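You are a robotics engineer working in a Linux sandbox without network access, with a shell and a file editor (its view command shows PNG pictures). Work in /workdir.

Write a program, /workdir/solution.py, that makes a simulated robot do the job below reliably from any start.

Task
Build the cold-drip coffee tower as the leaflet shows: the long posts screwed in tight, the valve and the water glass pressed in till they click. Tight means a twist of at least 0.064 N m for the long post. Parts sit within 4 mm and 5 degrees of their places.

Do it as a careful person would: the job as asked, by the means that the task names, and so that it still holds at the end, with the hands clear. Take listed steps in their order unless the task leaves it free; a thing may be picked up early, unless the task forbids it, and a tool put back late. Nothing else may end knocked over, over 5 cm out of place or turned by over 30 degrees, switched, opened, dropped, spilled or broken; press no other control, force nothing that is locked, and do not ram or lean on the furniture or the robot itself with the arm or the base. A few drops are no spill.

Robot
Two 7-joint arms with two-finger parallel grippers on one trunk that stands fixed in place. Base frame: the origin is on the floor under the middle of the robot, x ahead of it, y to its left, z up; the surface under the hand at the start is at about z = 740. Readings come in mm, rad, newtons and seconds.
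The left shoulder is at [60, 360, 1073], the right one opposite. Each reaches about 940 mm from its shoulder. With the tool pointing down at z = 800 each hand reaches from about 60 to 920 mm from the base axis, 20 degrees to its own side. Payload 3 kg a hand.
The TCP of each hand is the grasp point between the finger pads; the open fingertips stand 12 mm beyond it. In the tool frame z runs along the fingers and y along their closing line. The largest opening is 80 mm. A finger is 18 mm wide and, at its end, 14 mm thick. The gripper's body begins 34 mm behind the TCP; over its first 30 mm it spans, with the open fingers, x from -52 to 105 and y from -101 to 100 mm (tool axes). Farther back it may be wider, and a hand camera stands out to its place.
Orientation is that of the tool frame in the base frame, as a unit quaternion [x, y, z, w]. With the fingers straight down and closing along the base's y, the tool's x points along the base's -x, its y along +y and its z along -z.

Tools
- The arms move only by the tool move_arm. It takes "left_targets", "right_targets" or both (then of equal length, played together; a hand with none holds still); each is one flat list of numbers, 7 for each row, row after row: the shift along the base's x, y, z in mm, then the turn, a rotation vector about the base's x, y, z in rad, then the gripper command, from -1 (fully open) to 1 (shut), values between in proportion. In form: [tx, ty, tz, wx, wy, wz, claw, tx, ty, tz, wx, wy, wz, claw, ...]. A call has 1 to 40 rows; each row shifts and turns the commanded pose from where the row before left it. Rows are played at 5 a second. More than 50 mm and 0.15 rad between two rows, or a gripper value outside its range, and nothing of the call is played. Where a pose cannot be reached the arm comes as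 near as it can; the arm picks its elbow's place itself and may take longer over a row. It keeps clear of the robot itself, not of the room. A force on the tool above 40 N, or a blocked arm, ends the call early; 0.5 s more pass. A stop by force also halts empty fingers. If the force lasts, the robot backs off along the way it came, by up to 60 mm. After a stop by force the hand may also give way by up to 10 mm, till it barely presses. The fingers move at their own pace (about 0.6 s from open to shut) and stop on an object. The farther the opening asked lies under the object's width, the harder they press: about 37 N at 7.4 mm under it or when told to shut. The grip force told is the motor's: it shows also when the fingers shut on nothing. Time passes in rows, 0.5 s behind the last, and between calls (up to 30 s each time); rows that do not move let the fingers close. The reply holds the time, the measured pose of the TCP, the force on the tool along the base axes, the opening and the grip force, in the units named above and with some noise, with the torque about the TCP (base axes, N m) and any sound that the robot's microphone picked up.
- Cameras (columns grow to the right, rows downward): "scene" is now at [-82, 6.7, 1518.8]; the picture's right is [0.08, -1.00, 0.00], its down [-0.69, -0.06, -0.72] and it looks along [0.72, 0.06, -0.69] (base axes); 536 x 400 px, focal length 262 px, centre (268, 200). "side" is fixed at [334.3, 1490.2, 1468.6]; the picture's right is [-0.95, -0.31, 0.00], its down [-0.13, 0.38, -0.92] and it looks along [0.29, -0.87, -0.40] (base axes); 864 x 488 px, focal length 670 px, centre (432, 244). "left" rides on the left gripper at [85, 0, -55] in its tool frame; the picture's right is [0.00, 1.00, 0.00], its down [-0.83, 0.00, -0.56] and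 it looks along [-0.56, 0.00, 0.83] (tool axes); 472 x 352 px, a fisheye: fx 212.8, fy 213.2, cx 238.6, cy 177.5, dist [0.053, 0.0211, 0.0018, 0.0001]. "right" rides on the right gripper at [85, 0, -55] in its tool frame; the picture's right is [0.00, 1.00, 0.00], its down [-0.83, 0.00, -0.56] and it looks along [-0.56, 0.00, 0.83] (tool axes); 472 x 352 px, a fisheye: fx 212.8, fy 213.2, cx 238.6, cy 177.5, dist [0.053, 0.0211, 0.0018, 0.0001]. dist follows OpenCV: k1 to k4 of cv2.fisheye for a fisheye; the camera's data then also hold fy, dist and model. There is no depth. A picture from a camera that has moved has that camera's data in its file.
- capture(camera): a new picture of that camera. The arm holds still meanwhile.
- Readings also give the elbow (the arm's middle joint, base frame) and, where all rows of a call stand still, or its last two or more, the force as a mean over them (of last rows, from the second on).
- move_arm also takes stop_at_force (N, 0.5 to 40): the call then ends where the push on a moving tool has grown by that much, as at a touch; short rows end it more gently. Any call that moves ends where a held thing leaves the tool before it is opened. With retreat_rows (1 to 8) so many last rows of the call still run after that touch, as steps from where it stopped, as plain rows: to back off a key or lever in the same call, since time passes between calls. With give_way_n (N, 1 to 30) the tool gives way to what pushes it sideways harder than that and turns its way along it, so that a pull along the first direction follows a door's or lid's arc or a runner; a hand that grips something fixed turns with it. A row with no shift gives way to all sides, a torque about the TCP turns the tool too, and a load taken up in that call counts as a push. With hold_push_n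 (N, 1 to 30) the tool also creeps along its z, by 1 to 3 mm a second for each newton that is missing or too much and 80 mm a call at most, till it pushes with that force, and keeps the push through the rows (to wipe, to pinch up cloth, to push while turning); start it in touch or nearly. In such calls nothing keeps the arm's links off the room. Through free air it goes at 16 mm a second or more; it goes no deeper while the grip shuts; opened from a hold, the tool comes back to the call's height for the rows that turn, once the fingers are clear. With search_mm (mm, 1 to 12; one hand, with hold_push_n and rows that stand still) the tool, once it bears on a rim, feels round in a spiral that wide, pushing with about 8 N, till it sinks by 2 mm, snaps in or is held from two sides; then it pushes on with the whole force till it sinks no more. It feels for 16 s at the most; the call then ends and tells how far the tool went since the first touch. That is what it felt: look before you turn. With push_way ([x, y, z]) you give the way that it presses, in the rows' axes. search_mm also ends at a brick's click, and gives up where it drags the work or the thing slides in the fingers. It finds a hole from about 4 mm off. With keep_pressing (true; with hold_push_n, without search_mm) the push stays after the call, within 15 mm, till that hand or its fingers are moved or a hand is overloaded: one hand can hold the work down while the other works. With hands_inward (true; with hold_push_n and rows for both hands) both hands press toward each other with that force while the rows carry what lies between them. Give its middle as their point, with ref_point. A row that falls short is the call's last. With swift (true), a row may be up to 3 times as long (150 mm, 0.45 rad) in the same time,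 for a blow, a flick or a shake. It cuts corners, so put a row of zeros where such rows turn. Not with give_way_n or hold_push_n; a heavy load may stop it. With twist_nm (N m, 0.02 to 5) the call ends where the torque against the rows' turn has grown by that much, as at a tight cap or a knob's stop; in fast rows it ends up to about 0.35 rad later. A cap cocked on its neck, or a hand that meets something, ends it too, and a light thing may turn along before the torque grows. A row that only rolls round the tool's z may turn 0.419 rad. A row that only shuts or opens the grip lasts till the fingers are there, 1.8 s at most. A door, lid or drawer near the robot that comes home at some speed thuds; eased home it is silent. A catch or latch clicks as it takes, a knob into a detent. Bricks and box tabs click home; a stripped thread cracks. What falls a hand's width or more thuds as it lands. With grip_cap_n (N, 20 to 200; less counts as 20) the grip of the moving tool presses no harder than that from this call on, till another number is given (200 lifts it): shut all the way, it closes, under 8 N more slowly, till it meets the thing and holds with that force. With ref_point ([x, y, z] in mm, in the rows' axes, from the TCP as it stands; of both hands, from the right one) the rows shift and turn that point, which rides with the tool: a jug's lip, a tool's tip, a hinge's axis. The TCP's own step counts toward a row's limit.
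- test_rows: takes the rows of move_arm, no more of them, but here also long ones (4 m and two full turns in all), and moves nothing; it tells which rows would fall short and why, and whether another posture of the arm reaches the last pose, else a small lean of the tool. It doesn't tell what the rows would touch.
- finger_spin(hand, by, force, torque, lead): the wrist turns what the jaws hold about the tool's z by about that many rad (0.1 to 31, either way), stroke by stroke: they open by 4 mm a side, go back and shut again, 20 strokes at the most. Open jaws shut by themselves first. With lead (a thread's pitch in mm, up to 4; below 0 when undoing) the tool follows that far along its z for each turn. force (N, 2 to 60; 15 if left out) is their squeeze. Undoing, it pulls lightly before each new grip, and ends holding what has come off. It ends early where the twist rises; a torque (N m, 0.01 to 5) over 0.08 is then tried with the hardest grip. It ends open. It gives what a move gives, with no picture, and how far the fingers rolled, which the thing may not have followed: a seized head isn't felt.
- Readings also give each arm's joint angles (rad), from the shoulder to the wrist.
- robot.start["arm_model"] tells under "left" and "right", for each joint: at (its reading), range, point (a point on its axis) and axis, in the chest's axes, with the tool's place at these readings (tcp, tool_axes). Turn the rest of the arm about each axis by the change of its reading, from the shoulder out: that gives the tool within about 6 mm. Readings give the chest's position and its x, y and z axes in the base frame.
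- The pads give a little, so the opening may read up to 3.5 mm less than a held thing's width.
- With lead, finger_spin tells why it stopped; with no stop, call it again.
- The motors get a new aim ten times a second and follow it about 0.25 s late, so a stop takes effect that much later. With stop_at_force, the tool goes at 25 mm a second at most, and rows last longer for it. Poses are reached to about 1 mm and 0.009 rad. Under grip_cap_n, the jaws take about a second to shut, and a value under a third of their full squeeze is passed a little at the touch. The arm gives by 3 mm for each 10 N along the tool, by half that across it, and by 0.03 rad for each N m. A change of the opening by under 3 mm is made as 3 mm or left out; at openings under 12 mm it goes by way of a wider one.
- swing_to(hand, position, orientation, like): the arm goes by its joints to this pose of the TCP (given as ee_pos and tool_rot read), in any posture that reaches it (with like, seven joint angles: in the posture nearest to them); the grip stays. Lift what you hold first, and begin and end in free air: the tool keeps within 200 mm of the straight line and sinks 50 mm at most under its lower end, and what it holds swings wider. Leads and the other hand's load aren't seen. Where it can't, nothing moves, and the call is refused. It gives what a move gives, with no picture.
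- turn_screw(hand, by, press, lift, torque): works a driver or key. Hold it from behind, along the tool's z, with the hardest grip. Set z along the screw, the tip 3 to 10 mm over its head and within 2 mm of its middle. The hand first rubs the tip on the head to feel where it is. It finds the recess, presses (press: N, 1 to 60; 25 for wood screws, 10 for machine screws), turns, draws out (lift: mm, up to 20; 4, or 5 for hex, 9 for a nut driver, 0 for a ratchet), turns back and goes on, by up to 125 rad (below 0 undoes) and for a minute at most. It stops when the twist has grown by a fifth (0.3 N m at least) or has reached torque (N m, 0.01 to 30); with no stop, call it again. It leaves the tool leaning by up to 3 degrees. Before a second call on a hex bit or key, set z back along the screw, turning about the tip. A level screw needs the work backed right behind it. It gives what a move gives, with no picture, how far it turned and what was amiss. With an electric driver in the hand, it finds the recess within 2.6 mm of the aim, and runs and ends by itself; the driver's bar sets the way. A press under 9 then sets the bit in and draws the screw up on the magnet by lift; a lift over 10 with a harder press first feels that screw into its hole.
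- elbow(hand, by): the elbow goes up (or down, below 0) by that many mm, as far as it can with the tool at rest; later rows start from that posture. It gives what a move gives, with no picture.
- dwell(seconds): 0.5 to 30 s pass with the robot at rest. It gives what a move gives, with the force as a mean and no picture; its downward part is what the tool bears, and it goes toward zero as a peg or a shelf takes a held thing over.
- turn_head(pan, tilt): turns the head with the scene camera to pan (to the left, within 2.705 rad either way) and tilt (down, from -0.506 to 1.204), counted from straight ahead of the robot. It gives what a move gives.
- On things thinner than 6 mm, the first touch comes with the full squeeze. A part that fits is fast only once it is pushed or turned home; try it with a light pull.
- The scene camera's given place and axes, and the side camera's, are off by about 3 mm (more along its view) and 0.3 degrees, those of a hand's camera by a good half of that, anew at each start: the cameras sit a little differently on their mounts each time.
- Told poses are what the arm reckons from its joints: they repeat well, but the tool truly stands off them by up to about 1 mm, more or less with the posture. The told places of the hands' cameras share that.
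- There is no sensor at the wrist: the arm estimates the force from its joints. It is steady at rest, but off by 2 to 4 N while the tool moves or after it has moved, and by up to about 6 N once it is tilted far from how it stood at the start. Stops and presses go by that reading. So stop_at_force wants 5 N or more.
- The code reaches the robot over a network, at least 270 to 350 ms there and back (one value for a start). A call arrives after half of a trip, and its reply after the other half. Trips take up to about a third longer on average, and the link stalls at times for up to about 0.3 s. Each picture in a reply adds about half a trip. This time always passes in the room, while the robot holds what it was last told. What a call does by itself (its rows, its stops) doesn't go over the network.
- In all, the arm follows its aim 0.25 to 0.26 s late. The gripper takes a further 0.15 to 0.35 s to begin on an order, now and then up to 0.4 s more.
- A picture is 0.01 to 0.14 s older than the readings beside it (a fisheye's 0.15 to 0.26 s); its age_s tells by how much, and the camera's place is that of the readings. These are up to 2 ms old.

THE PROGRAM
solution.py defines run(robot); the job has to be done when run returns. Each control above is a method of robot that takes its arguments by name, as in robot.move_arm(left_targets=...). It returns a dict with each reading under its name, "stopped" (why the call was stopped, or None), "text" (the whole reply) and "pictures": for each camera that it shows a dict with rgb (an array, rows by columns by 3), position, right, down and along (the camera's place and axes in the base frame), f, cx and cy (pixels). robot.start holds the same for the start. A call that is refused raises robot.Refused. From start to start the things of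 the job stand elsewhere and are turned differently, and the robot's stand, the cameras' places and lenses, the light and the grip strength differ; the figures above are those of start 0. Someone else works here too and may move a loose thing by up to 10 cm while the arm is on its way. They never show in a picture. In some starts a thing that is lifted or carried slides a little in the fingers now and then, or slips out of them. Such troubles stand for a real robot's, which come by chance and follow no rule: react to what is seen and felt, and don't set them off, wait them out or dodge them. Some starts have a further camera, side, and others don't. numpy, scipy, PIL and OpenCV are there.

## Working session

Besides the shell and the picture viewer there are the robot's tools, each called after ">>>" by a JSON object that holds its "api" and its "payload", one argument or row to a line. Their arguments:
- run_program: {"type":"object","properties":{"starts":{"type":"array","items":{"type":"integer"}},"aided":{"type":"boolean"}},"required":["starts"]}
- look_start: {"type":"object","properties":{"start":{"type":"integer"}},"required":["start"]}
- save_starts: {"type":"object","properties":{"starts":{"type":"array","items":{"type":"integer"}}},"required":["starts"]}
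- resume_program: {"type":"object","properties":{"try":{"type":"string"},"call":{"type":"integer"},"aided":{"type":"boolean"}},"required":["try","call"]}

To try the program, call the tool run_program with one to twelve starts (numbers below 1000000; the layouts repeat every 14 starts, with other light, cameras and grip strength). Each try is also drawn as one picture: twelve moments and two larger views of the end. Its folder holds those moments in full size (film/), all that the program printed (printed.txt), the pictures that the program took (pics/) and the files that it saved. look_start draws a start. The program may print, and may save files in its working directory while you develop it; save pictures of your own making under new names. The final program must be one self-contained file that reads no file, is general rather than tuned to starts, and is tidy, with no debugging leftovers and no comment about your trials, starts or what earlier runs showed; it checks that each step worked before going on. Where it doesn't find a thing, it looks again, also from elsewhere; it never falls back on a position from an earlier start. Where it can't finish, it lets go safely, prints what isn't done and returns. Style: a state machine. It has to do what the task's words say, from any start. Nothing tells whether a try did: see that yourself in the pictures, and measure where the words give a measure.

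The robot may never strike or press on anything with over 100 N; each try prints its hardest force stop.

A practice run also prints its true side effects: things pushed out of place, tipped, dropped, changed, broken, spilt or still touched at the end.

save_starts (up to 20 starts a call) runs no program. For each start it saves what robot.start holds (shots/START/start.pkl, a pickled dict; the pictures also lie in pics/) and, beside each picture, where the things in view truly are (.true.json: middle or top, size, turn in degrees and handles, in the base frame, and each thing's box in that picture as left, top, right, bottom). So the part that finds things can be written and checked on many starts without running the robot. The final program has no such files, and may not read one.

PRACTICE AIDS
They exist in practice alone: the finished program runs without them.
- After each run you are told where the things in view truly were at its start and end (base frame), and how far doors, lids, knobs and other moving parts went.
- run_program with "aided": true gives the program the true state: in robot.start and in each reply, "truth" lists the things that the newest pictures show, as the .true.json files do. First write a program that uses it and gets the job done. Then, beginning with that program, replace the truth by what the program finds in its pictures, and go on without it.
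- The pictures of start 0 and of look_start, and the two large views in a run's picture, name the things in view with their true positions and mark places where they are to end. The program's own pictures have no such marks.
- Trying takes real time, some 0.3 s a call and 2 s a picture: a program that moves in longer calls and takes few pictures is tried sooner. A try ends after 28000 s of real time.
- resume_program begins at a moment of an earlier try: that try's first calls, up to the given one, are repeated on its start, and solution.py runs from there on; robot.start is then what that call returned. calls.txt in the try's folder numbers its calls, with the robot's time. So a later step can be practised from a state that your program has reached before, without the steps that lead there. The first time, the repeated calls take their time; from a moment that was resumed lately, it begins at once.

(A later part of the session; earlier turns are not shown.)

```bash
cd /workdir; cat src/s6*.py src/s7*.py
```

```text
# ----------------------------------------------------------------------------------------------- planning

DOWN = np.diag([-1.0, 1, -1])
PAD = np.array([[-9, -5], [9, 12]])
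# Where a part may be held: a stretch of its axis, its width there, and how far off the axis the grip's middle is.
BANDS = {CUP_SHELF: [(0, 11, 51.3, 50.1)], TOP_SHELF: [(11, 24, 38, 0)],
         FLASK: [(59, 72, 39.6, 0), (4, 44, 58, 0)], CUP: [(50, 66, 50, 0), (21, 46, 50, 0)],
         SCREEN: [(19, 34, 13, 0)], VALVE: [(40, 56, 29.6, 0), (16, 40, 16.6, 0)], WATER_GLASS: [(33, 79, 58, 0), (0, 11, 11.2, 0)],
         LID: [(14, 29, 16, 0), (6, 12, 58.8, 0)], LONG_POST: [(40, 122, 14.4, 0)], SHORT_POST: [(20, 74, 14.4, 0)]}
# The slants (degrees) at which a part may be let go on a flat top, and those at which it then comes to rest.
RESTS = {CUP: {80: 80}, VALVE: {75: 75}, WATER_GLASS: {90: 90}, LONG_POST: {90: 90}, SHORT_POST: {90: 90},
         FLASK: {0: 0, 15: 0, 90: 90}, SCREEN: {0: 0, 20: 0, 42: 0, 114: 114}, LID: {0: 0, 20: 0, 42: 0, 140: 140}}
PLAY, SCREW_GRIP = 8, 116


class Grips(NamedTuple):
    """Ways to hold a part: tool poses in its frame, the widths held and their costs."""
    T: np.ndarray
    width: np.ndarray
    cost: np.ndarray

    def only(self, chosen):
        return Grips(*(field[chosen] for field in self))


class Hold(NamedTuple):
    """A hand at a part: the tool's pose, the part's pose and the width held."""
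    cost: float
    hand: object = None
    tool: np.ndarray = None
    part: np.ndarray = None
    width: float = 0.0


def symmetries(model):
    count = 3 if len(model.pieces) > 1 else 24
    return frame(R=turn(Z, np.arange(count) * 2 * np.pi / count))


@cache
def grips_of(model):
    found = []
    for low, high, width, aside in BANDS[model]:
        around = span(0, 2 * np.pi / 3, 0.27)[:-1] if len(model.pieces) > 1 else [0]
        slants = np.radians([0] if aside else np.arange(-180, 180, 15))
        heights = span(low + 2, high + 3, max(3, (high - low) / 8))
        height, slant, shallow, side, spin_z = grid(heights, slants, [0, 4, 7], sorted({-aside, aside}), around).T
        T = frame(np.c_[shallow * np.sign(slant), side, height], turn(Y, slant) @ DOWN) @ frame(-PAD[:, 1].mean() * Z)
        axis = place(inv(T), grid([-1.5, 1.5], [0], np.arange(low + 0.25, high, 0.5)))[..., ::2]
        touch = ((axis > PAD[0]) & (axis < PAD[1])).all(-1).reshape(len(T), 2, -1).sum(-1).min(-1) / 2
        good = (touch > min(7.5, high - low - 2.5)) & ((shallow == 0) | (np.abs(np.sin(slant)) > 0.4))
        for gap, back, least in [(width + 1, 0, -0.6)] + [(width + PLAY, back, 1.5) for back in range(0, 61, 10)]:
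            balls = carried(backed(T[good], back), hand_balls(round(gap, 1)))
            good[good] = (model.distance(balls[..., :3]) - balls[..., 3]).min(1) > least
        lever = np.abs((height - model.middle[2]) * np.sin(slant))
        cost = np.maximum(15 - touch, 0) / 6 + shallow / 10 + lever / 100
        if model is LONG_POST:
            cost += 2.0 * ((slant != 0) | (np.abs(height - PAD[:, 1].mean() - SCREW_GRIP + 7) > 6))
        found.append(Grips(frame(R=turn(Z, spin_z)) @ T, np.full(len(T), width), cost).only(good))
    return Grips(*map(np.concatenate, zip(*found)))


def raised(T, height):
    return frame(height * Z) @ T


def backed(T, distance):
    return T @ frame(-distance * Z)


def alike(T, model, near):
    """Of the poses in which the model looks as it does at T, the one that is turned most like `near`."""
    R = T[:3, :3].T @ near[:3, :3]
    angle = math.atan2(R[1, 0] - R[0, 1], R[0, 0] + R[1, 1])
    if len(model.pieces) > 1:
        angle = round(angle / (2 * np.pi / 3)) * 2 * np.pi / 3
    return T @ frame(R=turn(Z, angle))


def rise(thing, things):
    """How far a thing has to go straight up to be well clear of these."""
    heights = span(10, 100, 3)
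    clear = clearance(carried(raised(thing.T, heights[:, None]), part_balls(thing.model)), things) > 10
    return heights[clear.argmax()] if clear.any() else heights[-1]


def rate_holds(hands, thing, grips, things):
    """For each hand and grip: the cost of that hold on the thing where it is, and the best of the poses
    that leave the thing looking the same."""
    parts = thing.T @ symmetries(thing.model)
    T = parts[:, None] @ grips.T
    slant = angle_between(T[..., :3, 2], -Z)
    cost = np.where(slant < (1.85 if thing.top > TABLE_Z + 150 else 1.25), 1.1 * slant ** 2, np.inf)
    things = [other for other in things if norm(other.middle - thing.middle) < other.model.radius + 400]
    stages = [(PLAY, 0, 0, 3), (0, 0, 0, 0), (PLAY, 20, 0, 1), (PLAY, 50, 0, 1), (PLAY, 80, 0, 1), (PLAY, 0, 30, 1)]
    for width, (play, back, up, weight) in product(np.unique(grips.width), stages):
        live = (cost < np.inf) & (grips.width == width)
        room = clearance(carried(raised(backed(T[live], back), up), hand_balls(round(width + play, 1))), things, 7)
        cost[live] += np.where(room > 0.7, weight * (1 - room / 7) ** 2, np.inf)
    live, costs = cost < np.inf, np.tile(cost, (len(hands), 1, 1))
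    for hand, own in zip(hands, costs):
        q, strain = hand.arm.postures(T[live])
        near = strain < np.inf
        for pose in (backed(T[live][near], 70), raised(T[live][near], 40)):
            strain[near] += 0.3 * hand.arm.postures(pose)[1]
        near = strain < np.inf
        strain[near] += np.where(clearance(hand.arm.balls(q[near]), things) > 0, 0, np.inf)
        own[live] += strain
    return costs.min(1), parts[costs.argmin(1)]


def best_hold(hands, grips, cost, parts):
    """The cheapest of the holds that `rate_holds` has rated."""
    if not cost.size or cost.min() == np.inf:
        return Hold(np.inf)
    hand, grip = np.unravel_index(cost.argmin(), cost.shape)
    return Hold(cost.min(), hands[hand], parts[hand, grip] @ grips.T[grip], parts[hand, grip], grips.width[grip])


def resting_places(world, thing, things, hands, shun=None):
    """Ways to lay the thing down on free spots of the table and the boards, not near the point `shun`:
    pairs of the thing as it is let go and as it comes to rest."""
    model, rim = thing.model, span(0, 2 * np.pi, 0.4)
    air = np.r_[[(0, 0, 90, 45)], [(r * math.cos(a), r * math.sin(a), 75, 10) for r in (40, 80) for a in rim]]
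    spots = []
    for floor, edge in ((world.table, 45), (world['post board'], 5), (world['glass board'], 5)):
        top, margin = floor.model.pieces[0][0], edge + min(model.radius, 45)
        points = place(floor.T, grid(*[span(a + margin, b - margin, 15) for a, b in zip(top.low[:2], top.high[:2])], top.high[2:]))
        reach = np.min([norm((points - hand.arm.shoulder)[:, :2], axis=1) for hand in hands], 0)
        score = clearance(carried(frame(points), air), things, 40) / 10 - np.maximum(reach - 640, 0) / 50
        score -= norm(points - thing.middle, axis=1) / 200
        good = (reach < 800) & (shun is None or norm(points - shun, axis=1) > 170)
        spots.append(np.c_[points, score][good])
    spots = np.concatenate(spots)

    def laid(R):
        return frame(Z * foot(model, R[None, :, 2]) - R @ model.middle, R)

    ways = [[laid(R @ slant) for slant in turn(Y, np.radians(slants))] for slants in RESTS.get(model, {0: 0}).items()
            for R in turn(Z, np.arange(8 if slants[0] else 1) * np.pi / 4)]
    free = np.zeros((len(ways), len(spots)), bool)
    for fits, (_, resting) in zip(free, ways):
        balls = part_balls(model, resting)
        balls = np.unique(np.round(balls / 8) * 8 * [1, 1, 0, 0] + [0, 0, 12.5, 0], axis=0)
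        fits[:] = clearance(carried(frame(spots[:, :3]), balls), things, 13) > 12
    score = np.where(free.any(0), spots[:, 3] + 2 * free.mean(0) + 100, 0)
    chosen = peaks(np.c_[spots[:, :3], np.arange(len(spots))], score, 4, 90) if len(spots) else []
    return [tuple(thing.at(frame(spot[:3]) @ T) for T in way) for spot in chosen
            for way, fits in zip(ways, free[:, int(spot[3])]) if fits]


def plan(world, hands, thing, seat, now, later=None, shun=None):
    """How to pick the thing up and where to put it: in its seat, or down at one of two stops on the way there.
    `now` are the things round about. If `later` gives those at the time of its turn, it is only moved aside."""
    grips, rated = grips_of(thing.model), {}

    def costs(lying, things):
        key = tuple(np.r_[lying.middle, lying.axis].round(2)), id(things)
        if key not in rated:
            rated[key] = rate_holds(hands, lying, grips, things)[0]
        return rated[key]

    start, parts = rate_holds(hands, thing, grips, now)
    onward = costs(seat, later or now) + grips.cost
    best, target = best_hold(hands, grips, start + onward + (np.inf if later else 0), parts), seat
    for bearable in (7, 20):
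        if best.cost > bearable and max(start.min(), onward.min()) < np.inf:
            offers = [onward]
            for stop, resting in resting_places(world, thing, now + (later or []), hands, shun):
                again = 3 + (costs(resting, later or now) + onward).min() + 2 * angle_between(stop.axis, resting.axis)
                if again + start.min() < best.cost:
                    offers.append(costs(stop, now) + grips.cost + again)
                    hold = best_hold(hands, grips, start + offers[-1], parts)
                    if hold.cost < best.cost:
                        best, target = hold, stop
            onward = np.min(offers, 0)
    return best, target


def plan_base(world, hands):
    """The least shift of the base that brings its threaded holes within easy reach from straight above, and
    the hold with fingertips in its recess that draws it there."""
    base, things = world['base'], world.others('base')
    shifts = grid(span(-48, 48, 6), span(-48, 48, 6), [0])
    shifts = shifts[norm(shifts, axis=1) <= 48]
    holes = place(base.T, circle_of_three(0)) + shifts[:, None]
    far = np.min([norm((holes - hand.arm.shoulder)[..., :2], axis=-1) for hand in hands], 0).max(1)
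    rim = part_balls(BASE, base.T)
    rim = rim[rim[:, 2] > TABLE_Z + 8]
    room = np.min([clearance(carried(frame(share * shifts), rim), things) for share in (0.5, 1)], 0)
    cost = np.maximum(far - 780, 0) + 0.3 * norm(shifts, axis=1) + np.where(room < min(clearance(rim, things), 6) - 1, np.inf, 0)
    shift = shifts[cost.argmin()]
    grips = Grips(frame(25.2 * Z, turn(Z, np.arange(8) * np.pi / 12) @ DOWN), np.full(8, 14.0), np.zeros(8))
    start, parts = rate_holds(hands, base, grips, things)
    return shift, best_hold(hands, grips, start + rate_holds(hands, base.at(frame(shift) @ base.T), grips, things)[0], parts)


def plan_screwing(hands, post, things):
    """The best hold straight above a post."""
    grips = Grips(frame([SCREW_GRIP * Z], DOWN), np.array([14.4]), np.zeros(1))
    return best_hold(hands, grips, *rate_holds(hands, post, grips, things))


def plan_setting(hand, target, things):
    """The best hold with which the hand can set its load down as the target lies."""
    grips = Grips(inv(hand.load.T)[None], np.array([round(hand.gap) + 1.0]), np.zeros(1))
    return best_hold([hand], grips, *rate_holds([hand], target, grips, things))


# -------------------------------------------------------------------------------------------------- hands

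class Trouble(Exception):
    """A step didn't go as planned."""


def line(a, b, step=45.0):
    """Poses on the straight way from a to b, a row apart."""
    shift, twisting = b[:3, 3] - a[:3, 3], rotvec(b[:3, :3] @ a[:3, :3].T)
    shares = span(0, 1, 1 / max(norm(shift) / step, norm(twisting) / min(0.14, step / 60), 1))[1:, None]
    return frame(a[:3, 3] + shares * shift, spin(shares * twisting) @ a[:3, :3])


class Hand:
    """One arm with its gripper and camera. `load` is the held part, posed in the tool's frame."""

    def __init__(self, robot, side):
        start = robot.start
        self.robot, self.side, self.claw, self.load = robot, side, -1.0, None
        self.arm = Arm(start['arm_model'][side], frame(start['chest position'], np.array(start['chest axes']).T))
        self.outward = np.sign(self.arm.shoulder[1])
        self.call('dwell', seconds=0.5)
        self.eye = Eye(self.picture(), self.T)

    def read(self, reply):
        self.T = frame(reply[f'{self.side}_ee_pos'], Rotation.from_quat(reply[f'{self.side}_tool_rot']).as_matrix())
        self.q, self.gap = np.array(reply[f'{self.side}_joint angles']), reply[f'{self.side}_finger_gap']
        self.force = np.array(reply.get(f'{self.side}_mean force', reply[f'{self.side}_contact_force']))
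        self.text = reply['text']

    def call(self, control, **arguments):
        """Gives why the control stopped early, if it did."""
        try:
            reply = getattr(self.robot, control)(**arguments)
        except self.robot.Refused as refusal:
            raise Trouble(f'{control} was refused: {refusal}') from None
        self.read(reply)
        return reply['stopped']

    def picture(self):
        return self.robot.capture(camera=self.side)['pictures'][self.side]

    def look(self):
        view = View(self.picture(), self.eye, self.gap)
        self.T = view.tool
        return view

    def play(self, poses, rest=1, **options):
        """Leads the tool through these poses, a row each, and rests for some rows. Gives why it stopped early."""
        path = np.concatenate([[self.T], poses] + [poses[-1:]] * rest)
        turns = rotvec(path[1:, :3, :3] @ path[:-1, :3, :3].swapaxes(1, 2))
        rows = np.c_[np.diff(path[:, :3, 3], axis=0), turns, np.full(len(turns), self.claw)].round(5)
        for first in range(0, len(rows), 40):
            stopped = self.call('move_arm', **{f'{self.side}_targets': rows[first:first + 40].ravel().tolist()}, **options)
            if stopped:
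                return stopped
        return None

    def move(self, T, step=45.0, **options):
        return self.play(line(self.T, T, step), **options)

    def feel(self, T, step=5):
        """Goes slowly to a pose where nothing should be in the way."""
        if self.move(T, step, stop_at_force=10) and self.off(T)[0] > 2.5:
            raise Trouble(f'the {self.side} hand met something')

    def roll(self, angle, step=0.4, **options):
        """Turns the tool about its own axis. Gives why it stopped early."""
        return self.play(self.T @ frame(R=turn(Z, span(0, angle, step)[1:])), **options)

    def roll_room(self):
        """How far the tool can roll back and forth without the last joint nearing its ends."""
        return sorted(self.arm.sense * (np.array([self.arm.low[6] + 0.65, self.arm.high[6] - 0.65]) - self.q[6]))

    def off(self, T, point=(0, 0, 0)):
        """How far the tool is from a pose: at a point that rides with it, and in its turn."""
        return norm(place(T, [point]) - place(self.T, [point])), norm(rotvec(T[:3, :3] @ self.T[:3, :3].T))

    def settle(self, T, point=(0, 0, 0), within=0.3):
        """Corrects the tool's pose till a point that rides with it is close to where it should be."""
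        for _ in range(4):
            distance, angle = self.off(T, point)
            if distance < within and angle < 0.01:
                break
            self.move(T, 10, rest=2)

    def set_gap(self, gap):
        """Sets the fingers' opening for the rows to come."""
        self.claw = float(np.clip(1 - 2 * gap / FULL_GAP, -1, 1))

    def grip(self, gap):
        self.set_gap(gap)
        self.play(self.T[None], rest=0)
        self.play(self.T[None], rest=0)

    def balls(self):
        own = hand_balls(round(max(self.gap, FULL_GAP * (1 - self.claw) / 2)))
        return own if self.load is None else np.r_[own, part_balls(self.load.model, self.load.T)]

    def travel(self, T, things, toll=lambda T: 0, like=None):
        """Goes to a pose on a way that is clear of these things."""
        for attempt in range(3):
            goal, cost = self.arm.postures(T[None], like)
            way = find_way(self.arm, self.q, goal[0], self.balls(), things, toll) if cost[0] < np.inf else None
            if way is None:
                raise Trouble(f'the {self.side} hand finds no way')
            path = self.arm.forward(np.concatenate([joint_line(a, b, 0.005) for a, b in zip(way, way[1:])]))[0]
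            rows = np.cumsum(np.maximum(norm(np.diff(path[:, :3, 3], axis=0), axis=1) / 42,
                                        norm(rotvec(path[1:, :3, :3] @ path[:-1, :3, :3].swapaxes(1, 2)), axis=1) / 0.125))
            path = np.r_[path[1:][np.searchsorted(rows, span(0, rows[-1], 1)[1:-1])], [T]] if len(rows) else T[None]
            if attempt < 2:
                stopped = self.play(path)
            else:
                stopped = self.swing(T, goal[0])
            distance, angle = self.off(T)
            if self.load and self.gap < 2:
                raise Trouble(f'the {self.load.name} has slipped out')
            if distance < 5 and angle < 0.04:
                return
        raise Trouble(f'the {self.side} hand was stopped on its way: {stopped}')

    def swing(self, T, q):
        return self.call('swing_to', hand=self.side, position=T[:3, 3].tolist(), like=q.tolist(),
                         orientation=Rotation.from_matrix(T[:3, :3]).as_quat().tolist())

    def scan(self, point, things):
        """Takes pictures all round from above a point, or from as near to there as the hand can get."""
        inward = unit((self.arm.shoulder - point) * [1, 1, 0])
        shifts = grid([0, 50, 100, 150, 200], [0, 50, 100, 150, 200, 260]) @ [Z, inward]
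        stations = frame(point * [1, 1, 0] + (TABLE_Z + 220) * Z + shifts[np.argsort(norm(shifts, axis=1))], DOWN)
        rolls = span(self.arm.low[6] + 0.5, self.arm.high[6] - 0.5, 0.4)
        for q, cost in zip(*self.arm.postures(stations)):
            q = np.c_[np.tile(q[:6], (len(rolls), 1)), rolls[::1 if self.q[6] < rolls.mean() else -1]]
            poses = self.arm.forward(q)[0]
            if cost < 1 and min(clearance(carried(poses, self.balls()), things).min(), clearance(self.arm.balls(q), things)[0]) > 22:
                self.travel(poses[0], things, like=q[0])
                views = [self.look()]
                for k in range(1, len(poses) - 3, 4):
                    self.roll(self.arm.sense * (q[k + 3, 6] - q[k - 1, 6]))
                    views.append(self.look())
                return views
        return []

    def park(self, things):
        home = frame(self.arm.shoulder + [380, 190 * self.outward, -50], DOWN)
        if norm(self.T[:3, 3] - home[:3, 3]) > 20:
            self.travel(home, things)
```

```bash
cd /workdir; cat src/s8*.py; cat dev/harness.py
```

```text
# ------------------------------------------------------------------------------------------------ the job

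PATIENCE = 10


class Groping:
    """Where a seat may truly be, against where it was seen, as tries at it fail."""

    def __init__(self, play, turns):
        errors = np.random.default_rng(0).normal(size=(900, 3)) * np.resize([1, 1, 2], (900, 1)) * (0.5 + 0.4 * play)
        self.poses = frame(errors * [1, 1, 0], turn(Z, errors[:, 2] / 62 * turns))
        self.play, self.marks, self.chance, self.best = play, circle_of_three(0) * np.array(turns), np.ones(900), np.eye(4)
        self.catches = np.array([self.caught(T) for T in self.poses])

    def caught(self, T):
        return norm((place(self.poses, self.marks) - place(T, self.marks))[..., :2], axis=-1).max(-1) < self.play

    def rule_out(self, T):
        self.chance[self.caught(T)] *= 0.15
        self.best = self.poses[(self.catches @ self.chance).argmax()]


class Job:
    """The state machine: each state is a method that gives the next one."""

    def __init__(self, robot):
        self.hands, self.world = [Hand(robot, side) for side in ('right', 'left')], World()
        self.hand, self.name, self.hold, self.target, self.seating = self.hands[0], 'base', None, None, False
        self.troubles, self.moves, self.turned = Counter(), Counter(), {}
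        self.unforeseen, self.down = LOOSE_PARTS[1:], Z

    def run(self, state):
        while state:
            try:
                save_state(self, state)  # DEBUG
                state = state()
            except Trouble as trouble:
                print(f'{self.name}: {trouble}')
                self.troubles[self.name] += 1
                state = self.recover if self.troubles[self.name] < PATIENCE + 3 else self.give_up

    def around(self):
        """The things that the hand and its load have to keep clear of."""
        return self.world.others(self.name) if self.hand.load else self.world.others()

    def use(self, hand):
        for other in self.hands:
            if other is not hand:
                other.park(self.world.others())
        self.hand = hand or self.hand

    def look(self):
        """Takes a picture with the working hand and finds its load in it."""
        hand, view = self.hand, self.hand.look()
        downs, self.down = np.array([self.down, -hand.T[2, :3]]), -hand.T[2, :3]
        if hand.load:
            if hand.gap < SHUT_GAP:
                raise Trouble('it has slipped out')
            thing, sureness = fit_held(hand.held, view, downs)
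            note('load', sureness, (inv(hand.T) @ thing.T)[:3, 3] - hand.load.T[:3, 3], np.degrees(angle_between(thing.axis, hand.held.axis)), 'gap', hand.gap)  # DEBUG
            hand.load, view.held = thing.at(inv(hand.T) @ thing.T), [thing]
        return view

    def lost(self, why):
        """Forgets where the part is, so that it will be looked for."""
        self.hand.load = None
        self.world.things.pop(self.name, None)
        self.turned.pop(self.name, None)
        return Trouble(why)

    def toll(self, T):
        """Loads are carried low and over the table."""
        beyond = self.world.table.distance(T[..., :3, 3] * [1, 1, 0] + (TABLE_Z - 20) * Z) + 20
        return np.maximum(T[..., 2, 3] - TABLE_Z - 100, 0) / 150 + np.clip(beyond / 10, 0, 3)

    def back_off(self, distance=60):
        """Draws the empty hand back along its fingers, or else upwards."""
        hand, T = self.hand, self.hand.aim
        ways = np.array([backed(T, distance), raised(backed(T, distance / 2), distance / 2), raised(T, distance)])
        room = np.min([clearance(carried(T + share * (ways - T), hand.balls()), self.around(), 5)
                       for share in (0.2, 0.4, 0.7, 1)], 0)
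        hand.move(ways[(np.where(hand.arm.postures(ways, hand.q)[1] < np.inf, room, -99) - [0, 1, 1.5]).argmax()], 15)

    def widest_gap(self, tool, width):
        """The opening that leaves as much room between the fingers as round them."""
        plays = np.array([PLAY, 11, 15, 22])
        gaps = np.minimum(width + plays, FULL_GAP)
        poses = np.array([backed(tool, back) for back in (0, 15, 30, 50)])
        room = [clearance(carried(poses, hand_balls(round(gap))), self.world.others(self.name), 12).min() for gap in gaps]
        return gaps[np.minimum(plays / 2, room).argmax()]

    def let_go(self):
        hand = self.hand
        self.world.put(hand.held)
        hand.grip(self.widest_gap(hand.T, max(self.hold.width, hand.gap)))
        hand.load = None
        self.back_off()

    def survey(self):
        """Looks over the whole table, from further places if something is missing."""
        unknown, views = [Thing('unknown', Model(Block((0, -800, 0), (800, 800, 160))), frame((480, 0, TABLE_Z)))], []
        for x, ys in ((700, (120, 380)), (620, (20, 260)), (760, (220, 500))):
            for hand in self.hands:
                for y in ys:
                    views += hand.scan(np.array([x, y * hand.outward, 0]), unknown)
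                hand.park(unknown)
                balance([view for view in views if view.eye is hand.eye])
            if not self.world.understand(views):
                break
        check_truth(self.world)  # DEBUG
        return self.draw_base if self.world.table else self.give_up

    def draw_base(self):
        """Draws the base a little nearer by its recess, if its holes are too far off."""
        shift, hold = plan_base(self.world, self.hands)
        note('shift', shift, hold.cost)  # DEBUG
        if norm(shift) == 0 or not hold.hand or self.moves['base']:
            return self.choose
        self.use(hold.hand)
        hand, start = self.hand, self.world['base'].T
        hand.set_gap(hold.width + PLAY)
        hand.travel(raised(hold.tool, 60), self.around())
        self.world.refit_tower([self.look()])
        tool = self.world['base'].T @ inv(start) @ hold.tool
        hand.move(raised(tool, 12), 20)
        hand.move(tool, 3, stop_at_force=8)
        if hand.near(tool, 3):
            self.moves['base'] += 1
            hand.move(frame(shift + 4 * unit(shift)) @ tool, 5, stop_at_force=25)
            hand.move(frame(-3 * unit(shift)) @ hand.T, 5)
        self.world.set_base(frame((hand.T - tool)[:3, 3]) @ self.world['base'].T)
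        hand.move(raised(hand.T, 90), 25)
        base, views = self.world['base'], [self.look()]
        base, sureness = best_pose(base, *guesses(BASE, base.middle, 0), views, self.world.others('base'), flat=True)
        note('base', sureness, base.middle - self.world['base'].middle)  # DEBUG
        if sureness < SURE:
            return self.survey
        self.world.set_base(base.T)
        return self.choose

    def choose(self):
        """Plans the next step of the leaflet, or a move that makes room for it or for a later one."""
        world, left = self.world, [name for name in STEPS if name not in self.world.built]
        if not left or max(self.troubles.values(), default=0) >= PATIENCE:
            return self.finish
        for self.name in left:
            if self.name not in world.things and (self.name == left[0] or self.troubles[self.name] < 3):
                return self.search
        self.name = name = left[0]
        if name in self.turned:
            return self.reach_post
        while world.built and self.unforeseen:
            if self.foresee(self.unforeseen[0]):
                return self.grasp
            self.unforeseen.pop(0)
        seat = world.seat(name)
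        self.hold, self.target = plan(world, self.hands, world[name], seat, world.others(name))
        self.seating = self.target is seat
        note('plan', name, describe(self.hold), 'seat' if self.seating else self.target.middle)  # DEBUG
        if self.hold.hand or self.make_room(name):
            return self.grasp
        self.troubles[name] += 2
        raise self.lost('no hand can get at it')

    def plan_aside(self, name, without=(), shun=None):
        world = self.world
        return plan(world, self.hands, world[name], world.seat(name), world.others(name, *without), world.later(name), shun)

    def take_on(self, name, hold, target):
        """Makes moving a part aside the next thing to do, if there is a hold for that."""
        if hold.hand and self.moves[name] < 4:
            note('aside', name, describe(hold), target.middle)  # DEBUG
            self.name, self.hold, self.target, self.seating = name, hold, target, False
            self.moves[name] += 1
            return True
        return False

    def foresee(self, name):
        """Plans to move a part now if the tower would be in the way of getting it later."""
        world = self.world
        if name not in world.things:
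            return False
        cost = plan(world, self.hands, world[name], world.seat(name), world.later(name))[0].cost
        note('foresee', name, cost) if cost > 6 else None  # DEBUG
        if cost < 10:
            return False
        hold, target = self.plan_aside(name)
        return self.take_on(name, hold, target) if hold.cost < cost - 2 else cost == np.inf and self.make_room(name)

    def make_room(self, name):
        """Plans to move a loose neighbour that keeps the hands from a part."""
        world, spot = self.world, self.world[name].middle
        loose = [thing for thing in world.others(name, *world.built) if thing.name in LOOSE_PARTS]
        for other in sorted(loose, key=lambda thing: norm(thing.middle - spot))[:3]:
            if self.plan_aside(name, [other.name])[0].hand and self.take_on(other.name, *self.plan_aside(other.name, shun=spot)):
                return True
        return False

    def search(self):
        """Looks for a part that has gone: first where the hand is, then all over the table."""
        last, views = self.hand.T[:3, 3], []
        points = sorted(grid([680], [-380, -130, 130, 380], [0]), key=lambda point: norm(point - last))
        for point in [last] + points:
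            self.use(min(self.hands, key=lambda hand: norm(hand.arm.shoulder - point)) if views else self.hand)
            views += self.hand.scan(point, self.around())
            if views and not self.world.find([self.name], views):
                note('found', self.world.debug[-1])  # DEBUG
                check_truth(self.world, self.name)  # DEBUG
                return self.choose
        self.troubles[self.name] += 2
        raise Trouble('it is nowhere to be seen')

    def grasp(self):
        """Goes to the part, looking as it gets nearer, and shuts the fingers on it."""
        world, name, hold = self.world, self.name, self.hold
        self.use(hold.hand)
        hand, grip, tool, views = self.hand, inv(hold.part) @ hold.tool, hold.tool, []
        hand.set_gap(self.widest_gap(tool, hold.width))
        hand.travel(backed(tool, 70), self.around())
        for back in (35, 15):
            views.append(self.look())
            sureness = world.follow(name, views)
            part = alike(world[name].T, PARTS[name], hold.part)
            tool = part @ grip
            moved = norm((tool - hold.tool)[:3, 3]) > 7 or angle_between(part[:3, 2], hold.part[:3, 2]) > 0.2
            if sureness < (CERTAIN - 0.05 if moved else SURE):
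                raise self.lost('it is no longer there')
            if moved:
                raise Trouble('it lies otherwise than it did')
            hand.feel(backed(tool, back))
        hand.move(tool, 4, stop_at_force=8)
        if not hand.near(tool, 4):
            raise Trouble('the fingers met something')
        self.look()
        load = world[name].at(frame((inv(tool) @ hand.T)[1, 3] * Y) @ inv(hand.T) @ part)
        at = (inv(tool) @ hand.T)[:3, 3]  # DEBUG
        hand.grip(hold.width + 3)
        hand.grip(0)
        note('gap', hand.gap - hold.width, at)  # DEBUG
        if not -5 < hand.gap - hold.width < 3:
            hand.grip(hold.width + PLAY)
            raise self.lost('the fingers did not close on it as they should')
        hand.load = load
        return self.lift

    def lift(self):
        hand = self.hand
        for _ in range(3):
            stopped = hand.move(raised(hand.aim, rise(hand.held, self.around())), 10)
            self.look()
            if stopped:
                raise Trouble(stopped)
            if rise(hand.held, self.around()) < 12:
                break
        return self.carry

    def carry(self):
        """Takes the load to a little above where it goes."""
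        hand, things = self.hand, self.around()
        hold = plan_setting(hand, self.target, things)
        note('setting', describe(hold))  # DEBUG
        if not hold.hand:
            return self.find_rest
        self.target = self.target.at(hold.part)
        hand.travel(raised(hold.tool, rise(self.target, things) + 15), things, self.toll)
        return self.insert if self.seating else self.lay

    def find_rest(self):
        """Chooses a place to lay the load down: so that it rests, or else in any way."""
        hand, things = self.hand, self.around()
        self.moves[self.name] += 1
        for rests in (None, {slant: slant for slant in range(0, 181, 15)}):
            stops = [stop for stop, _ in resting_places(self.world, hand.held, things, [hand], rests=rests)]
            costs = [plan_setting(hand, stop, things).cost for stop in stops]
            if min(costs, default=np.inf) < np.inf and self.moves[self.name] < 2 * PATIENCE:
                self.target, self.seating = stops[np.argmin(costs)], False
                return self.carry
        return self.give_up

    def lay(self):
        """Sets the load down on a flat top."""
        hand = self.hand
        self.look()
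        hand.feel(raised(alike(self.target.T, self.target.model, hand.held.T) @ inv(hand.load.T), 6))
        hand.lower(25, 5)
        self.let_go()
        return self.choose

    def insert(self):
        """Lowers the load into its seat. Where it meets a rim, it tries the likeliest spot that is left."""
        hand, name, step, views = self.hand, self.name, STEPS[self.name], []
        for height in (rise(self.target, self.around()), step.depth + 6):
            views.append(self.look())
            seat = alike(self.world.true_seat(name, views), PARTS[name], hand.held.T)
            hand.feel(raised(seat @ inv(hand.load.T), height))
        self.target, groping = self.target.at(seat), Groping(step.play, name in DISCS)
        for _ in range(16):
            hand.feel(raised(seat @ groping.best @ inv(hand.load.T), step.depth + 4))
            touched = hand.lower(step.depth + 14, 7)
            note('peck', groping.best[:2, 3], np.degrees(groping.best[1, 0]), '->', (inv(seat) @ hand.held.T)[:3, 3], touched)  # DEBUG
            if touched and self.height() < step.depth - 3.5:
                return self.press
            groping.rule_out(inv(seat) @ hand.held.T)
            hand.move(raised(hand.aim, max(step.depth + 5 - self.height(), 5)), 5)
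            self.look()
        raise Trouble('it does not go in')

    def height(self):
        """How high the load is above its seat."""
        return (self.hand.held.T - self.target.T)[2, 3]

    def press(self):
        """Pushes the load, which has entered its seat, home: till it clicks, or else till it is down."""
        hand, clicks = self.hand, STEPS[self.name].clicks
        slack, hand.heard = 2.5 + THREAD * (self.name in LONG_POSTS), ''
        for force in (30, 34, 37) if clicks else (12, 18):
            if 'snap' in hand.heard if clicks else self.height() < slack:
                break
            hand.lower(self.height() + 20, force)
            hand.move(raised(hand.T, 0.5))
            self.look()
            note('press', self.height())  # DEBUG
        if 'snap' not in hand.heard and self.height() > slack + 1:
            raise Trouble('it does not go home')
        if self.name in LONG_POSTS:
            self.turned[self.name] = 0
            return self.reach_post
        self.let_go()
        return self.accept if 'snap' in hand.heard else self.check

    def reach_post(self):
        """Brings a hand straight above a long post that stands in its hole."""
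        world, name, hand = self.world, self.name, self.hand
        if hand.load:
            world.set_base(frame((hand.held.T - world.seat(name).T)[:3, 3]) @ world['base'].T)
            if angle_between(hand.T[:3, 2], -Z) < 0.05 and norm((hand.T - hand.held.T)[:2, 3]) < 4:
                hand.load = None
                world.put(world.seat(name))
                return self.screw
            self.let_go()
        world.put(world.seat(name))
        hold = plan_screwing(self.hands, world[name], world.others(name))
        if not hold.hand:
            raise Trouble('no hand can get above it')
        self.use(hold.hand)
        self.hand.set_gap(34)
        self.hand.travel(raised(hold.tool, 50), self.around())
        world.refit_tower([self.look()], name)
        world.put(world.seat(name))
        self.hand.feel(frame(world[name].T[:3, 3] - hold.part[:3, 3]) @ hold.tool)
        return self.screw

    def wind_back(self):
        """Opens the fingers round the post and rolls the hand back as far as it goes."""
        hand = self.hand
        hand.grip(28)
        hand.roll(hand.roll_room()[0])
        hand.move(frame(self.world[self.name].T[:3, 3] + SCREW_GRIP * Z, axes(-Z, hand.T[:3, 0])), 5)

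    def screw(self):
        """Turns a long post down, stroke by stroke, as far as it surely runs free."""
        hand, name = self.hand, self.name
        while self.turned[name] < FREE_RUN - 0.3:
            self.wind_back()
            hand.grip(0)
            if abs(hand.gap - 14) > 3:
                hand.grip(28)
                raise self.lost('it is not between the fingers')
            angle = hand.roll(min(hand.roll_room()[1], FREE_RUN - self.turned[name]), 0.3, PITCH)
            self.turned[name] += angle
            note('stroke', angle, hand.T[:3, 3] - self.world[name].T[:3, 3]) if norm((hand.T - self.world[name].T)[:2, 3]) > 1.5 or angle < 2 else None  # DEBUG
            if angle < 0.2:
                raise Trouble('the hand cannot turn it')
        return self.tighten

    def tighten(self):
        """Turns a long post on till its twist rises, and then again to see that it goes no further."""
        hand, name = self.hand, self.name
        for _ in range(10):
            self.wind_back()
            reply = hand.call('finger_spin', hand=hand.side, by=4, force=20, torque=TIGHT, lead=PITCH)
            hand.set_gap(hand.gap)
            self.turned[name] += reply['fingers rolled']
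            note('spin', reply['fingers rolled'], self.turned[name], reply['strokes'], hand.T[:3, 3] - self.world[name].T[:3, 3])  # DEBUG
            self.world.set_base(frame((hand.T - self.world[name].T)[:3, 3]) @ self.world['base'].T)
            self.world.put(self.world.seat(name))
            if 'twist' in (reply['stopped'] or '') and reply['fingers rolled'] < 0.6:
                self.back_off()
                return self.accept
        raise Trouble('it does not get tight')

    def check(self):
        """Looks whether a part sits in its seat, and if in doubt from all round."""
        world, name, hand = self.world, self.name, self.hand
        if world.sits(name, [self.look()]) or world.sits(name, hand.scan(world['base'].middle, self.around())):
            return self.accept
        raise self.lost('it is not in its seat')

    def accept(self):
        """Counts a part as built."""
        world, name = self.world, self.name
        world.built.append(name)
        world.put(world.seat(name))
        if name in LONG_POSTS:
            world.refit_tower([self.look()])
        check_truth(world, name)  # DEBUG
        return self.choose

    def recover(self):
        """Gets the hand free after a step has gone wrong. A load is tried once more and then laid down."""
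        hand = self.hand
        if hand.load and hand.gap < SHUT_GAP:
            self.lost('it has slipped out')
        if hand.load:
            hand.move(raised(hand.aim, rise(hand.held, self.around())), 10)
            self.look()
            again = self.seating and self.troubles[self.name] % 2 and self.troubles[self.name] < PATIENCE
            return self.carry if again else self.find_rest
        if not self.world.table:
            return self.survey if self.troubles[self.name] < 3 else self.give_up
        if self.name in self.turned:
            hand.grip(28)
        if clearance(carried(hand.T, hand.balls()), self.around()) < 20:
            self.back_off(40)
        return self.choose

    def finish(self):
        self.use(None)
        return self.report

    def give_up(self):
        """Sets down what is held, right where the hand is, and draws the hands back as far as that works."""
        with suppress(Trouble):
            if self.hand.load:
                for _ in range(10):
                    if self.hand.lower(50, 5):
                        break
                self.let_go()
            if self.world.table:
                self.use(None)
        return self.report

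    def report(self):
        left = [name for name in STEPS if name not in self.world.built]
        print('Not done: ' + ', '.join(left) if left else 'The tower is built.')


def run(robot):
    robot = Recorder(robot)  # DEBUG
    if resume(robot): return  # DEBUG
    job = Job(robot)
    job.run(job.survey)


# ---- dev harness (never part of the final file)
import pickle as _pk, time as _tm, traceback as _tb
np.set_printoptions(suppress=True, precision=2, linewidth=200)
REC = None
def note(*a):
    out = ['%.2f' % x if isinstance(x, (float, np.floating)) else str(x).replace('  ', ' ').replace('[ ', '[') for x in a]
    if REC is None: return print(*out)
    print(('%d %.0fs' % (REC.n, REC.time)) if a[0] == '==' else '    ', *out, file=REC.notes, flush=True)
def describe(h):
    if h.cost == np.inf: return 'NONE'
    G = inv(h.part) @ h.tool
    return '%s c%.1f tilt%.0f phi%.0f h%.0f' % (h.hand.side[0], h.cost, np.degrees(angle_between(h.tool[:3, 2], -Z)), np.degrees(np.arctan2(G[2, 0], -G[2, 2])), (G @ [0, 0, 3.5, 1])[2])
TN = {'base': 'tower base', 'flask': 'coffee flask', 'valve': 'drip valve', 'lid': 'walnut lid'}
def check_truth(w, name=None):
    if REC is None: return
    REC.dump(w)
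    tt = REC.truth['things'] if isinstance(REC.truth, dict) and REC.truth else REC.truth
    out = []
    for n in ([name, 'base'] if name else PARTS):
        c = [t for t in tt if t['name'] == TN.get(n, n.rstrip(' 123'))]
        if c and n in w.things:
            t = min(c, key=lambda t: norm(w[n].middle - t['centre'])); e = t['centre'] - w[n].middle
            if name or norm(e) > 3: out.append('%s %s %d' % (n, e.round(1), t['tilt']))
    if out: note('TRUTH', *out)
def _named():
    return {k: v for k, v in globals().items() if isinstance(v, Model) or (isinstance(v, type) and v.__module__ == Model.__module__)}
class _P(_pk.Pickler):
    def persistent_id(s, o):
        if isinstance(o, Recorder): return 'REC'
        if isinstance(o, (Model, type)): return s.names.get(id(o))
class _U(_pk.Unpickler):
    def persistent_load(s, k): return REC if k == 'REC' else globals()[k]
def save_state(job, state):
    note('==', state.__name__, job.name)
    keep = [(h.eye, h.eye.hands, h.eye.rays, h.eye.rim) for h in job.hands]
    for e, *_ in keep: e.hands, e.rays, e.rim = {}, None, None
    with open('states.pkl', 'ab') as f:
        p = _P(f); p.names = {id(v): k for k, v in _named().items()}; p.dump((REC.n, state.__name__, job))
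    for e, a, b, c in keep: e.hands, e.rays, e.rim = a, b, c
def load_states(folder):
    out = []
    with open(folder + '/states.pkl', 'rb') as f:
        while True:
            try: out.append(_U(f).load())
            except EOFError: return out
def revive(job):
    for h in job.hands:
        e = h.eye
        xy = (grid(np.arange(e.shape[0]), np.arange(e.shape[1]))[:, ::-1] * 2 + 0.5 - e.centre) / e.focal
        angles = np.linspace(0, 1.6, 200); angle = np.interp(norm(xy, axis=1), e.bend(angles), angles)
        e.rays = np.c_[unit(xy) * np.sin(angle)[:, None], np.cos(angle)]; e.rim = angle > 1.06
    return job
RESUME = None
def resume(robot):
    if RESUME is None: return False
    folder, call = RESUME[:2]
    n, name, job = [s for s in load_states(folder) if s[0] == call][RESUME[2] if len(RESUME) > 2 else 0]
    REC.n = call; revive(job)
    if 'experiment' in globals(): experiment(job)
    else: job.run(getattr(job, name))
    return True
class Recorder:
    def __init__(s, robot):
        global REC
        REC = s
        s._r, s.start, s.Refused, s.f, s.n, s.time, s.truth = robot, robot.start, robot.Refused, open('log.pkl', 'wb'), 0, 0, {}
        s.notes = open('notes.txt', 'w')
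        s.keep('start', {}, robot.start)
    def dump(s, w):
        with open('worlds.pkl', 'ab') as f: _pk.dump((s.n, {n: t.T for n, t in list(w.things.items()) + ([('table', w.table)] if w.table else [])}, list(w.built)), f)
    def keep(s, name, k, r):
        _pk.dump((name, k, r), s.f); s.f.flush()
        if isinstance(r, dict):
            s.time = r.get('time', s.time); s.last = r
            if r.get('truth'): s.truth = r['truth']
    def __getattr__(s, name):
        def f(**k):
            try: r = getattr(s._r, name)(**k)
            except s.Refused as e:
                note('REFUSED', name, str(e)); raise
            s.n += 1; s.keep(name, k, r)
            if r.get('stopped'): note('[%d] %s: %s' % (s.n, name, r['stopped'][:110]))
            for key in r:
                if 'sound' in key or 'hear' in key: note('[%d] %s: %s' % (s.n, key, r[key]))
            return r
        return f
_print = print
def print(*a, **k):
    _print(*a, **k)
    if REC is not None and 'file' not in k: _print('!!', *a, file=REC.notes, flush=True)
```

```bash
cd /workdir; cat dev/render.py; cat nt.sh rs.sh dev/par.sh dev/t3.py dev/t9.py
```

```text
from lab import *
def material_at(thing,P):
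    Pl=(P-thing.T[:3,3])@thing.T[:3,:3]
    r=[s.probe(Pl-at) for s,at in thing.model.pieces]
    d=np.array([x[0] for x in r]); m=np.array([x[1] for x in r])
    d=np.abs(d); 
    for k,(s,at) in enumerate(thing.model.pieces):
        if k and isinstance(s,Round) and s.a[:,1].max()==0: d[k]-=0.7
    return m[d.argmin(0),np.arange(len(P))]
def labels(view,things):
    depth=view.eye.hand_depth(view.gap).copy(); lab=np.where(depth<FAR,-2,-1); who=np.full(len(lab),-1)
    T=view.T
    for k,t in enumerate(things):
        i,d,_=view.trace(t); near=d<depth[i]; i,d=i[near],d[near]
        depth[i]=d; who[i]=k; lab[i]=material_at(t,T[:3,3]+view.eye.rays[i]@T[:3,:3].T*(d[:,None]-0.6))
    return lab.reshape(view.eye.shape),who.reshape(view.eye.shape),depth.reshape(view.eye.shape)
def overlay(view,things,zoom=2,others=None,gain=1.25,box=None):
    im=cv2.resize(np.clip(view.rgb*gain,0,255).astype(np.uint8),None,fx=zoom,fy=zoom,interpolation=cv2.INTER_CUBIC)
    for t in things:
        if t.T is None: continue
        cover=view.cover([o for o in (others if others is not None else things) if o.name!=t.name and o.T is not None and o.model not in (TABLE,)])
        eye=(inv(t.T)@view.T)[:3,3]
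        P=place(t.T,t.model.edges(eye,max(1.5,3*norm(eye-t.model.middle)/213))[0]); uv,d=view.project(P)
        ok=cover[0][view.pixel(uv,2)]>d-4
        for u,v in ((uv[ok]+.5)*zoom-.5): cv2.circle(im,(int(round(u)),int(round(v))),0 if zoom<3 else 1,(0,255,255),-1)
    return im
def crop(view,thing,things,size=300,zoom=4):
    uv,d=view.project(thing.middle); r=max(18,int(thing.model.radius/d*213*1.35))
    zoom=max(1,round(size/(2*r)))
    im=overlay(view,[thing],zoom,things); im=np.pad(im,((2000,2000),(2000,2000),(0,0)))
    u,v=np.clip((uv*zoom).astype(int),-1000,1000+472*zoom-1500 if False else 472*zoom+500)+2000; r*=zoom
    return cv2.resize(im[v-r:v+r,u-r:u+r],(size,size),interpolation=cv2.INTER_AREA)
def views_of(P,gap=80):
    eyes={}; V=[]
    for p in P:
        if p['cam'] not in('left','right'): continue
        e=eyes.setdefault(p['cam'],None) or Eye(p); eyes[p['cam']]=e
        v=View(p,e,p.get('gap',p['read'].get(p['cam']+'_finger_gap',gap))); v.hand=p['cam']; v.truth=p.get('truth'); v.tag=p.get('tag'); V.append(v)
    return V,eyes
def from_truth(t,az=0.0):
    m=MODELS[t['name']]; tilt=np.radians(t['tilt'])
    if t['tilt']==0: R=turn(Z,np.radians(t['yaw']+{'top shelf':150}.get(t['name'],90)))
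    else: R=turn(Z,az)@turn(Y,tilt)
    return Thing(t['name']+str(t['centre'][:2]) if 'post' in t['name'] else t['name'],m,frame(np.array(t['centre'])-R@m.middle,R))
def fixtures(things):
    T={t.name:t for t in things}; out=[]
    for n,m,k in (('cup shelf',POST_BOARD,0),('top shelf',GLASS_BOARD,-60)):
        s=T[n]; R=s.T[:3,:3]@turn(Z,np.radians(k)); out.append(Thing(n+' board',m,frame(s.T[:3,3]-R@SHELF_SEATS[s.model],R)))
    return out

TN={'base':'tower base','flask':'coffee flask','valve':'drip valve','lid':'walnut lid'}
def compare(w,tt,quiet=False):
    out=[]
    for n,m in PARTS.items():
        if n not in w.things: out.append(n+' MISSING'); continue
        x=w[n]; c=[t for t in tt if t['name']==TN.get(n,n.rstrip(' 123'))]
        if not c: continue
        t=min(c,key=lambda t:norm(x.middle-t['centre'])); e=x.middle-t['centre']; dt=np.degrees(angle_between(x.axis,Z))-t['tilt']
        if norm(e)>quiet or abs(dt)>max(3,quiet): out.append('%s %s %+.0f'%(n,np.round(e,1),dt))
    return out
def survey(s):
    """16-view survey of layout s"""
    log=LOG((12 if s==0 else 14 if s==13 else 13,14+s)); V,eyes=log_views(log)
    for e in eyes.values(): balance([v for v in V if v.eye is e])
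    return V,eyes,log[0][2]
class FakeRobot:
    def __init__(s,start): s.start=start
    Refused=KeyError
    def dwell(s,**k): return dict(s.start,stopped=None,text='')
    def capture(s,**k): return s.start
def saved_world(s):
    P,E=pickle.load(open('/workdir/v/world%d.pkl'%s,'rb')); w=World(); M=dict(PARTS,**{'post board':POST_BOARD,'glass board':GLASS_BOARD,'leaflet':LEAFLET})
    for n,T in P.items():
        if n=='table': w.table=Thing(n,TABLE,T)
        else: w.put(Thing(n,M[n],T))
    r=FakeRobot(pickle.load(open('/workdir/shots/%d/start.pkl'%s,'rb')))
    return w,[Hand(r,h) for h in('left','right')]
def describe(h):
    if h.cost==np.inf: return 'NONE'
    G=inv(h.part)@h.tool
    return '%s c%.1f tilt%.0f phi%.0f h%.0f'%(h.hand.side[0],h.cost,np.degrees(angle_between(h.tool[:3,2],-Z)),np.degrees(np.arctan2(G[2,0],-G[2,2])),(G@[0,0,3.5,1])[2])
ALLM=dict(PARTS,**{'post board':POST_BOARD,'glass board':GLASS_BOARD,'leaflet':LEAFLET})
def run_dir(no,s): return sorted(glob.glob('/workdir/runs/%03d_start%d*'%(no,s)))[-1]
def worlds(no,s):
    out=[]
    with open(run_dir(no,s)+'/worlds.pkl','rb') as f:
        while True:
            try: n,P,built=pickle.load(f)[:3]
            except EOFError: return out
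            w=World(); w.built=built; w.n=n
            for k,T in P.items():
                if k=='table': w.table=Thing(k,TABLE,T)
                else: w.put(Thing(k,ALLM[k],T))
            out.append(w)
def run_views(no,s):
    log=LOG((no,s)); V,eyes=log_views(log)
    for e in eyes.values(): balance([v for v in V[:16] if v.eye is e])
    return log,{v.n:v for v in V},[Hand(FakeRobot(log[0][2]),h) for h in('right','left')]
#!/bin/bash
# notes of a run, condensed
grep -v 'changed by as much' /workdir/runs/$1/notes.txt | sed 's/^ *//; s/  */ /g; s/move_arm: stopped in //; s/; the commanded.*//; s/ (the readings.*//' | cut -c1-${2:-170}
#!/bin/bash
# rs.sh folder call [index] [experiment.py]
cd /workdir; echo "RESUME = ('/workdir/runs/$1', $2, ${3:-0})" > v/resume.py; ./mk.sh v/resume.py $4
#!/bin/bash
# par.sh script "args1" "args2"
cd /workdir/dev; export OMP_NUM_THREADS=1 OPENBLAS_NUM_THREADS=1
(python3 $1 $2 > ../v/o1 2>&1 & python3 $1 $3 > ../v/o2 2>&1; wait); cat ../v/o1 ../v/o2 | sed 's/  */ /g'
from render import *
for s in map(int,sys.argv[1:]):
    V,eyes,_=survey(s); t0=time.time()
    w=World(); miss=w.understand(V)
    print(s,'%.0fs'%(time.time()-t0),miss,' '.join('%.2f/%.2f'%(g[0][0][0],max([0]+[o[0] for o in g[0] if norm(np.array(o[2])-g[0][0][2])>25])) for g in w.debug if g[0]))
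    bad=compare(w,truth(s),3); print('    ','; '.join(bad))
    for g in w.debug:
        for o in g:
            if o and any(b.startswith(o[0][1]) for b in bad): print('        ',o)
    pickle.dump(({n:t.T for n,t in list(w.things.items())+[('table',w.table)]},{h:(e.fix,e.table_colour) for h,e in eyes.items()}),open('/workdir/v/world%d.pkl'%s,'wb'))
"""t9.py run:start ... : understand on the survey of a run"""
from render import *
for a in sys.argv[1:]:
    no,s=map(int,a.split(':')); log=LOG((no,s)); V,eyes=log_views(log); V=V[:16]
    for e in eyes.values(): balance([v for v in V if v.eye is e])
    w=World(); t0=time.time(); miss=w.understand(V)
    t=log[V[0].n][2].get('truth') or log[0][2].get('truth')
    tt=truth(s%14) if not t else [x for v in V for x in (lambda t:t['things'] if isinstance(t,dict) else t)(log[v.n][2]['truth'])]
    print(a,'%.0fs'%(time.time()-t0),miss,compare(w,tt,3))
    for d in w.debug[3:]: print('   ',d)
    pickle.dump({n:t.T for n,t in w.things.items()},open('/workdir/v/w9.pkl','wb'))
    montage([overlay(v,w.others(),1) for v in V[:8]],'/workdir/v/o.png',4) if 0 else cv2.imwrite('/workdir/v/o.png',np.vstack([np.hstack([overlay(v,w.others(),1) for v in V[i:i+4]]) for i in (0,4)])[...,::-1])
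```

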